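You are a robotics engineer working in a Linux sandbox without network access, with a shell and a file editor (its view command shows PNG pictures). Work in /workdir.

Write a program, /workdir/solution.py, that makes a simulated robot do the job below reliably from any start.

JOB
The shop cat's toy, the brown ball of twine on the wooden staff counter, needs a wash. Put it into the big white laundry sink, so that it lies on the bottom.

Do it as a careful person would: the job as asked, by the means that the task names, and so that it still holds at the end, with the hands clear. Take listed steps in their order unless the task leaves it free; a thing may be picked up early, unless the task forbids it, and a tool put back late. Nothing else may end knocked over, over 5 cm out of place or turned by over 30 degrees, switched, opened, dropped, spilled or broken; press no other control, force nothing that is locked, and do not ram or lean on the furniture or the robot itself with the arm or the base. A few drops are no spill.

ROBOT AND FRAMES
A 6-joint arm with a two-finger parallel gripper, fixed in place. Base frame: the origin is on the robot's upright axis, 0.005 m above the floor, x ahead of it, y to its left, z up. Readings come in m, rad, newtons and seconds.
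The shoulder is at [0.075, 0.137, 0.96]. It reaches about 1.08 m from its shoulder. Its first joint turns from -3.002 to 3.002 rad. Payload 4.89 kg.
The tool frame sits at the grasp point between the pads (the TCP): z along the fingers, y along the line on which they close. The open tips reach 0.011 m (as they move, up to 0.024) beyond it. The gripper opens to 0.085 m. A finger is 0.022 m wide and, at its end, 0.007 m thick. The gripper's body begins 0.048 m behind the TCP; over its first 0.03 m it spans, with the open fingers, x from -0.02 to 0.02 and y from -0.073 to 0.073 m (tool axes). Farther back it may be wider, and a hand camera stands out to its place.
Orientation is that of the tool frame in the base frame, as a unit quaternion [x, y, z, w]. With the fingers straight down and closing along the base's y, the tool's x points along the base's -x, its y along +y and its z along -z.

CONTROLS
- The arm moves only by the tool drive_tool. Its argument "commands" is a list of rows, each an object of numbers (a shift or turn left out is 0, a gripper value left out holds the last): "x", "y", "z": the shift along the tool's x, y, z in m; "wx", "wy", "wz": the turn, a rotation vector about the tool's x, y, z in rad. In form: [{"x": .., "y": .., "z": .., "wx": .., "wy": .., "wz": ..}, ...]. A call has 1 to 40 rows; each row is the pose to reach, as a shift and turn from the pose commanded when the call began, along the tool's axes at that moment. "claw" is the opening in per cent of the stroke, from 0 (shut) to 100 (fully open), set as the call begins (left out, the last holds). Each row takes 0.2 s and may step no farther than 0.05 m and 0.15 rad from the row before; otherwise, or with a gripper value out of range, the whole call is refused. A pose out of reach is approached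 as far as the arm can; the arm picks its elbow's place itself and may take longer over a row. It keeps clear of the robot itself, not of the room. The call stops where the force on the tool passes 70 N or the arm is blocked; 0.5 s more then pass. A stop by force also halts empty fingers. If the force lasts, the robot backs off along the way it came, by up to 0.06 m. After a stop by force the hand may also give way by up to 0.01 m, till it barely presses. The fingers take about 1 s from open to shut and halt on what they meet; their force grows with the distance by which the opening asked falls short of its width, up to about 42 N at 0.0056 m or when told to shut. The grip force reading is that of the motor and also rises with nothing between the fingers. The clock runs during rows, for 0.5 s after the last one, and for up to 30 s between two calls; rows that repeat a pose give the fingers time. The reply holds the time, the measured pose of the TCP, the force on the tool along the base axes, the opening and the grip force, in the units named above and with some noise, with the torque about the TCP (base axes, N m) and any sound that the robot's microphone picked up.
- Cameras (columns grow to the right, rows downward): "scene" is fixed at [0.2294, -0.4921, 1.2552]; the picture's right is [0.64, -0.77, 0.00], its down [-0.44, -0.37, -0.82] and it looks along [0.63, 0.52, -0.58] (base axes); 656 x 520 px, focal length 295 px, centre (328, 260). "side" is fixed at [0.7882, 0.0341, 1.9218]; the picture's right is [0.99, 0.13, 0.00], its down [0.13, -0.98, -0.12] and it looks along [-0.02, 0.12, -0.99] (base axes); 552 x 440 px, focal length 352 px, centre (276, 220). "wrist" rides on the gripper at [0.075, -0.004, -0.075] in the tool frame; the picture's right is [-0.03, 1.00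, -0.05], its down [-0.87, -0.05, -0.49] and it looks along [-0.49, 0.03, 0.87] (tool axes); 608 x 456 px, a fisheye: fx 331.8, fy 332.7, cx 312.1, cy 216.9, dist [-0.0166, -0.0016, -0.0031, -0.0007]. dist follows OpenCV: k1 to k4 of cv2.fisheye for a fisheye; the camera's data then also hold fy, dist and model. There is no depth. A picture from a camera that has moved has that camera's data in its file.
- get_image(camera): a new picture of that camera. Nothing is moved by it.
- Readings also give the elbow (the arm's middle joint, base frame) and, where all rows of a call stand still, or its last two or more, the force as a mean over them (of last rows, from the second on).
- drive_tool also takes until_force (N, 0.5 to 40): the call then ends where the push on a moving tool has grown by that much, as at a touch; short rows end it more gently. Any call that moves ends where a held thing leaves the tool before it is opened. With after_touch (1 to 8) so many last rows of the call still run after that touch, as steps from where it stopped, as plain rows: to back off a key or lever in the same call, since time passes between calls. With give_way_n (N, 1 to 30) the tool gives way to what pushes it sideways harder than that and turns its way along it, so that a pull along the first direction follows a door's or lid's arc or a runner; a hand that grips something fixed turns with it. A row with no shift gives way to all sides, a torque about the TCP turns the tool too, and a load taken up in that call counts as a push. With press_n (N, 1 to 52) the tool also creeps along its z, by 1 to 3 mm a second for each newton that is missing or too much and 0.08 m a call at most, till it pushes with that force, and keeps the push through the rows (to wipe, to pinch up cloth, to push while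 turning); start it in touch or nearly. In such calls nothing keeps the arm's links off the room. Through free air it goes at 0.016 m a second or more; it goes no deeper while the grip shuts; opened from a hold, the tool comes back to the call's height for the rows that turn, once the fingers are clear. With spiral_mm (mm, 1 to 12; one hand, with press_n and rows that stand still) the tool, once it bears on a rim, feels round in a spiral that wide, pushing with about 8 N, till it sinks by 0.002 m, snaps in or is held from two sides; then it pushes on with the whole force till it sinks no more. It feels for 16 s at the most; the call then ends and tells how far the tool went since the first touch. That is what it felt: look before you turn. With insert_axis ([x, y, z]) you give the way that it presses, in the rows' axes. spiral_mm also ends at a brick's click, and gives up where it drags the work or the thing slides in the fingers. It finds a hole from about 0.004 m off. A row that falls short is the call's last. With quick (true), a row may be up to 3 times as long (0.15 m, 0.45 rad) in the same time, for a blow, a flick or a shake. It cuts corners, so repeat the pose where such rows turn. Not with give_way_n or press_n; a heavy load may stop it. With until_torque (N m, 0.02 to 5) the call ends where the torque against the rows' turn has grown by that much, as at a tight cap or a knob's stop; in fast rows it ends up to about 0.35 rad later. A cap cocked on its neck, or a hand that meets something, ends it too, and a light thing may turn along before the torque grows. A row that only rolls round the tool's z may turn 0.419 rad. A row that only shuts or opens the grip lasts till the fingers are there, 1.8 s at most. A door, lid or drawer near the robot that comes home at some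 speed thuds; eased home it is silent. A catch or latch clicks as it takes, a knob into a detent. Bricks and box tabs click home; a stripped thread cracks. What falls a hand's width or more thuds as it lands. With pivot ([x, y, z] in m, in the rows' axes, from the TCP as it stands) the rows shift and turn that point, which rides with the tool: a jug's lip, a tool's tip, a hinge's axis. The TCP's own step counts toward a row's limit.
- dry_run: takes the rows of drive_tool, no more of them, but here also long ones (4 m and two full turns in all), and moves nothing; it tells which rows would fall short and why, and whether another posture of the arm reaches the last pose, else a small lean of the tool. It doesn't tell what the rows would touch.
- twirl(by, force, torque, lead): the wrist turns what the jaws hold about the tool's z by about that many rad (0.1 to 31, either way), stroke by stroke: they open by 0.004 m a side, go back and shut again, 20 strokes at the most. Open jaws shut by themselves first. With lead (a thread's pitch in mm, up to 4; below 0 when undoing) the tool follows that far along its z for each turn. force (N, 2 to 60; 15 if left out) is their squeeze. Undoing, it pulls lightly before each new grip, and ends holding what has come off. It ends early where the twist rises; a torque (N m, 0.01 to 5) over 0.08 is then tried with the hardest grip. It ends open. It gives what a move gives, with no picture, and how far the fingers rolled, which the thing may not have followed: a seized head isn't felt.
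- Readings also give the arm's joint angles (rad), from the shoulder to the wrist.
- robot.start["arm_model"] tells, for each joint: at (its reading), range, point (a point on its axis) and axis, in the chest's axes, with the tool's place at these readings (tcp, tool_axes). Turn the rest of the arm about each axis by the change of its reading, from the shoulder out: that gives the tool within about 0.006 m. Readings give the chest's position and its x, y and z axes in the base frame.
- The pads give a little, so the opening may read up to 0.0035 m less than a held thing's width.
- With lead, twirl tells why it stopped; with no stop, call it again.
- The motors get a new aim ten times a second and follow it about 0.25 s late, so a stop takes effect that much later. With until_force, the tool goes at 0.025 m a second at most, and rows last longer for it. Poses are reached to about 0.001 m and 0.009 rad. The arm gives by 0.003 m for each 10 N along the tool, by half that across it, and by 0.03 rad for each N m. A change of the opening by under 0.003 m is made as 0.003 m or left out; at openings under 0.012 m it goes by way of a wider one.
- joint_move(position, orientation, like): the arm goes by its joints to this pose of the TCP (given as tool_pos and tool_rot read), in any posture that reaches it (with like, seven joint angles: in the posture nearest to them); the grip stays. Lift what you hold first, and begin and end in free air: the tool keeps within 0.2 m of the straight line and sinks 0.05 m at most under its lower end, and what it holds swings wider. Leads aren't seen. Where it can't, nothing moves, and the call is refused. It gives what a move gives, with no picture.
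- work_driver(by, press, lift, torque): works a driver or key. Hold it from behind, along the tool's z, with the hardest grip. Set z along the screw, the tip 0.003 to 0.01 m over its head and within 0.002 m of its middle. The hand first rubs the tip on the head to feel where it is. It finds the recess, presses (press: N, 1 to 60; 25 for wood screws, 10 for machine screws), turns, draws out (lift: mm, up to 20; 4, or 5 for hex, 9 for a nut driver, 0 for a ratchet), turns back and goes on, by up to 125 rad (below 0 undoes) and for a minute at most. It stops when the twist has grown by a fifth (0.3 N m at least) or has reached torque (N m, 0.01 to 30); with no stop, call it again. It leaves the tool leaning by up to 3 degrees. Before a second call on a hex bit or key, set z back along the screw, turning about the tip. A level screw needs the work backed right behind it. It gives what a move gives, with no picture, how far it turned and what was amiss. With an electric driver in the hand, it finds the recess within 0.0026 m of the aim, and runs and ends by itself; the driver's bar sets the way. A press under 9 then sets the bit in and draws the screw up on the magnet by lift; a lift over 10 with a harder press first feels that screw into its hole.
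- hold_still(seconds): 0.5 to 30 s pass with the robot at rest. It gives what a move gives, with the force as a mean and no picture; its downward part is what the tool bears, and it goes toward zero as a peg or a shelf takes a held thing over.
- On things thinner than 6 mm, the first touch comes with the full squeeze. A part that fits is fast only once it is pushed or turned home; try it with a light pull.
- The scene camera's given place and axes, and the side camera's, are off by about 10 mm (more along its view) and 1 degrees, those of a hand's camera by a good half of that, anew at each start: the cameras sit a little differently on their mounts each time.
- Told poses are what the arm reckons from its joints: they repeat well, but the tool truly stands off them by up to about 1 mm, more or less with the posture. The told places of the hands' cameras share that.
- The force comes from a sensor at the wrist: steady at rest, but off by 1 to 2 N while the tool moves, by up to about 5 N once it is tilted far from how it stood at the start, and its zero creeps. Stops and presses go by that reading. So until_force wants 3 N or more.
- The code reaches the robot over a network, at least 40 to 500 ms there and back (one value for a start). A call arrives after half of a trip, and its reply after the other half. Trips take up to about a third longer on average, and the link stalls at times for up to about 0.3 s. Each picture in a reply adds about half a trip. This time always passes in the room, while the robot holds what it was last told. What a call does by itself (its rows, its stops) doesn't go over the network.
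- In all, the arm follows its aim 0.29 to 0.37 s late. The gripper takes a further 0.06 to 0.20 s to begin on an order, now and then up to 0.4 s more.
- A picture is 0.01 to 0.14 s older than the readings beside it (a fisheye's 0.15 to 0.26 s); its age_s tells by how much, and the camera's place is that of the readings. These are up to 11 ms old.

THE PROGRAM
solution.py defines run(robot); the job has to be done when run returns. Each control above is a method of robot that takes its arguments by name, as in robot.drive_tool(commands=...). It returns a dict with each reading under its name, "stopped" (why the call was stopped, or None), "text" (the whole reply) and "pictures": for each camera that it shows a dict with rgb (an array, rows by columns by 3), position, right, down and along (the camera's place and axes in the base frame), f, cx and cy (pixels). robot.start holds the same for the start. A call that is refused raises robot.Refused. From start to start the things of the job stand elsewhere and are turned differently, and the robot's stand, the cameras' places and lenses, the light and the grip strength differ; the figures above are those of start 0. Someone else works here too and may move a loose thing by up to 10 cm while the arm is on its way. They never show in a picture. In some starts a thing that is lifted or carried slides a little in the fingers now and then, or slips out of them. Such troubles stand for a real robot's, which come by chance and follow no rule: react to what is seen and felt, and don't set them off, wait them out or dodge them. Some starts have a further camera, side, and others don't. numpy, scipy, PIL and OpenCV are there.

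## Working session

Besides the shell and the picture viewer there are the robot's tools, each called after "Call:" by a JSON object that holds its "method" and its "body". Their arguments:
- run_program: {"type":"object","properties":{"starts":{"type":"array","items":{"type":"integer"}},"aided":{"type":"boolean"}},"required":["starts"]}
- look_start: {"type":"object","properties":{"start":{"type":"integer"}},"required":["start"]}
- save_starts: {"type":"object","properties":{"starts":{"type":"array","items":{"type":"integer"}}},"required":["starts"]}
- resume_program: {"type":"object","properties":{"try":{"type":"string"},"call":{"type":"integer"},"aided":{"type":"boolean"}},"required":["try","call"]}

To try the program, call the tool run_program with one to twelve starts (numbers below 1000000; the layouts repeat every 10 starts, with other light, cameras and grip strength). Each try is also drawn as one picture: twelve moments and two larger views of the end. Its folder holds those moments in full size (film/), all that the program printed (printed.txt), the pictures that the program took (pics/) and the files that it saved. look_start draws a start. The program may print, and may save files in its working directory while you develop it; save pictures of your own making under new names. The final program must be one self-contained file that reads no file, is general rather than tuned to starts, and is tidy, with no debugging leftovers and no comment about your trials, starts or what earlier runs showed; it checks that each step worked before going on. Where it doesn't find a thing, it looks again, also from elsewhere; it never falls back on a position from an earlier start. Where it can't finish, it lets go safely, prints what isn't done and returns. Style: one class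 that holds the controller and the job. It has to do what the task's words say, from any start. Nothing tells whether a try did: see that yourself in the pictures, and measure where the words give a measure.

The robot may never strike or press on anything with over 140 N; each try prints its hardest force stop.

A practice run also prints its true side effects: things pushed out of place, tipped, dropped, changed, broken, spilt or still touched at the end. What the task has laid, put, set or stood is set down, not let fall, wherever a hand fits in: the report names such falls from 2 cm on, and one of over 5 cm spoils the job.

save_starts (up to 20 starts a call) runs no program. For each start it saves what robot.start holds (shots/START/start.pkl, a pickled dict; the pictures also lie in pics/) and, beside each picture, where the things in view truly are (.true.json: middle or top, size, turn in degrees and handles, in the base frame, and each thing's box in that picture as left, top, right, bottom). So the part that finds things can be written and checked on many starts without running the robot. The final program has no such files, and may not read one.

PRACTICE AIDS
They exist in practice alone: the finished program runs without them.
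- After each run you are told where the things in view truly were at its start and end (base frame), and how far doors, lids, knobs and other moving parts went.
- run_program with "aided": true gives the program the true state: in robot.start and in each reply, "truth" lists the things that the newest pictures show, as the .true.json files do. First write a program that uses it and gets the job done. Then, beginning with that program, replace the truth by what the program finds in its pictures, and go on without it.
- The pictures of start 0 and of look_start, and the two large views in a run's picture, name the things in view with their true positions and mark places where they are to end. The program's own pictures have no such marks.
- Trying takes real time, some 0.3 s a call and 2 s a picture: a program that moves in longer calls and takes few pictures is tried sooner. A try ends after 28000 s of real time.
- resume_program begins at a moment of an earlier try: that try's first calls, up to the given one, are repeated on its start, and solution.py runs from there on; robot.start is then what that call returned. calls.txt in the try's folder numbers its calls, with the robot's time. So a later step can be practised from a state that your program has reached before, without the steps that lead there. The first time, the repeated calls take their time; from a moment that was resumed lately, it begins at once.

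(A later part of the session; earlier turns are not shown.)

View /workdir/v/ends.png

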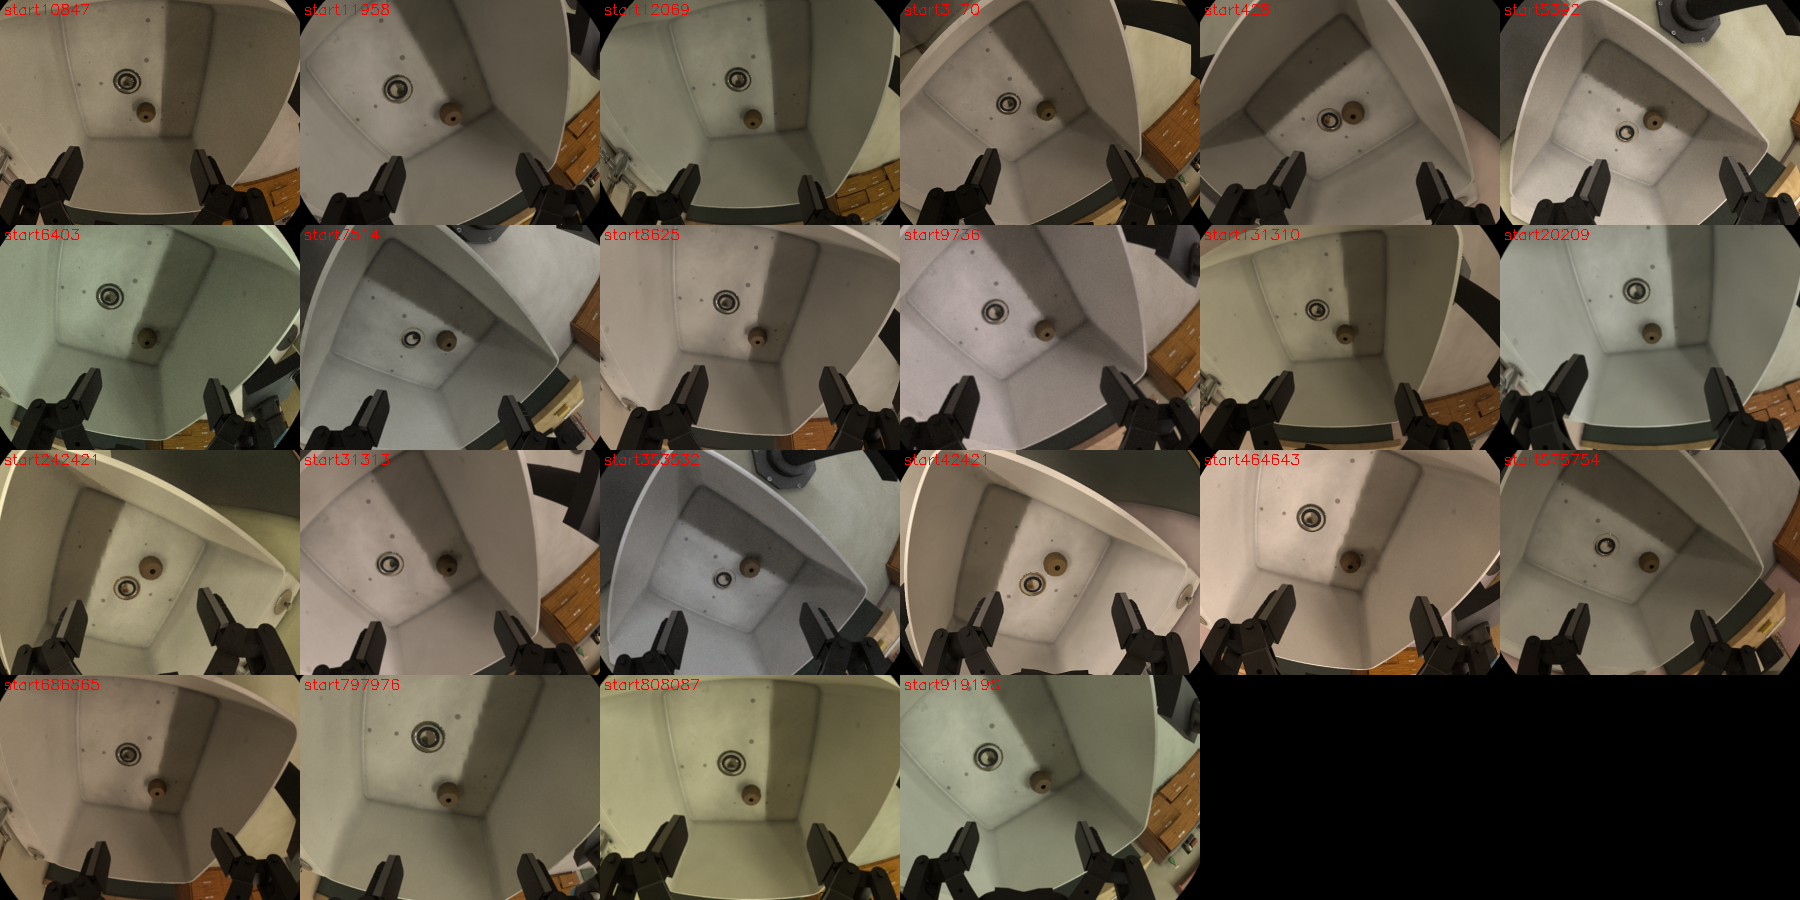

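View /workdir/v/moved.png

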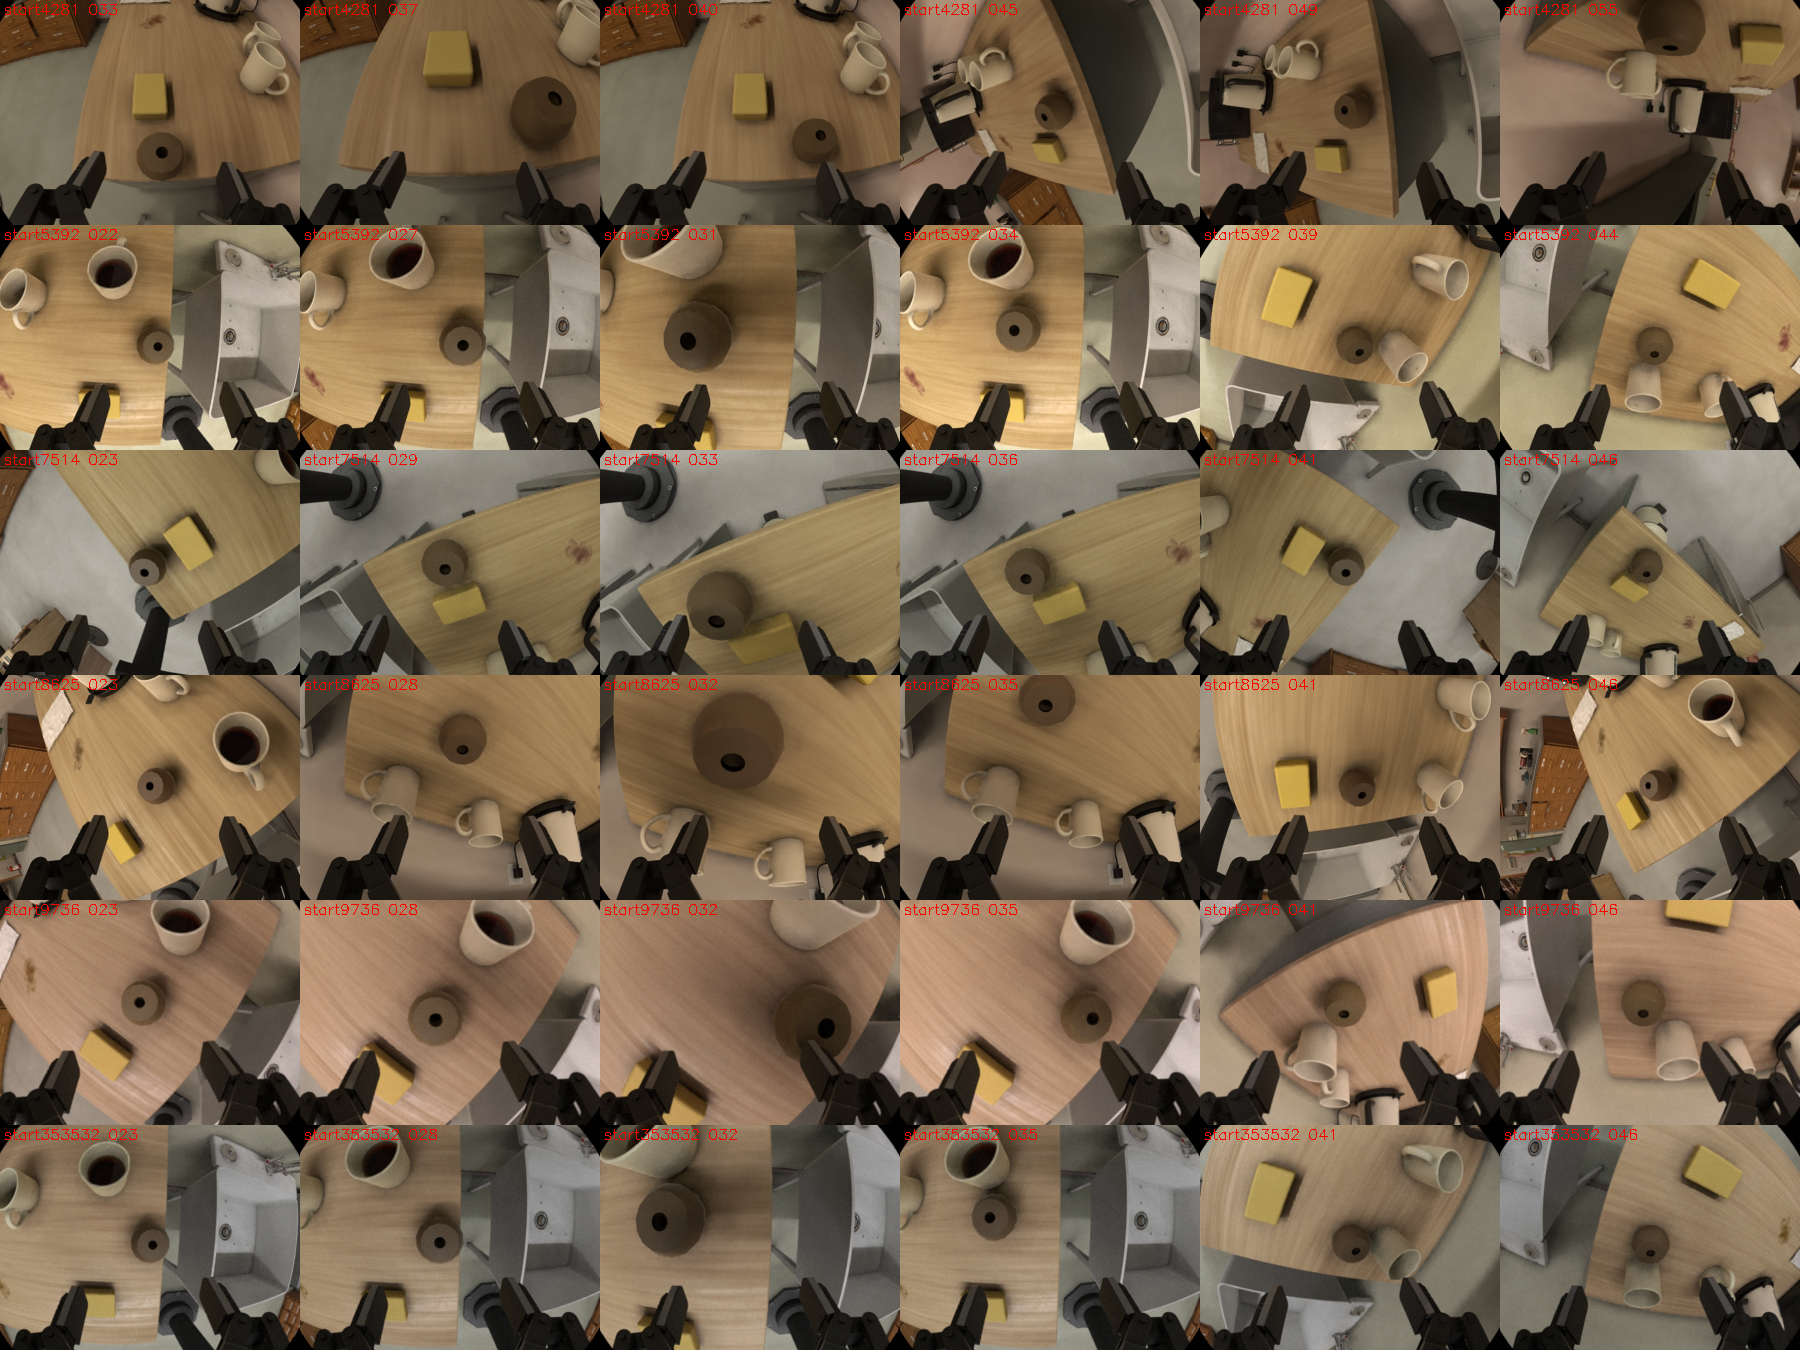

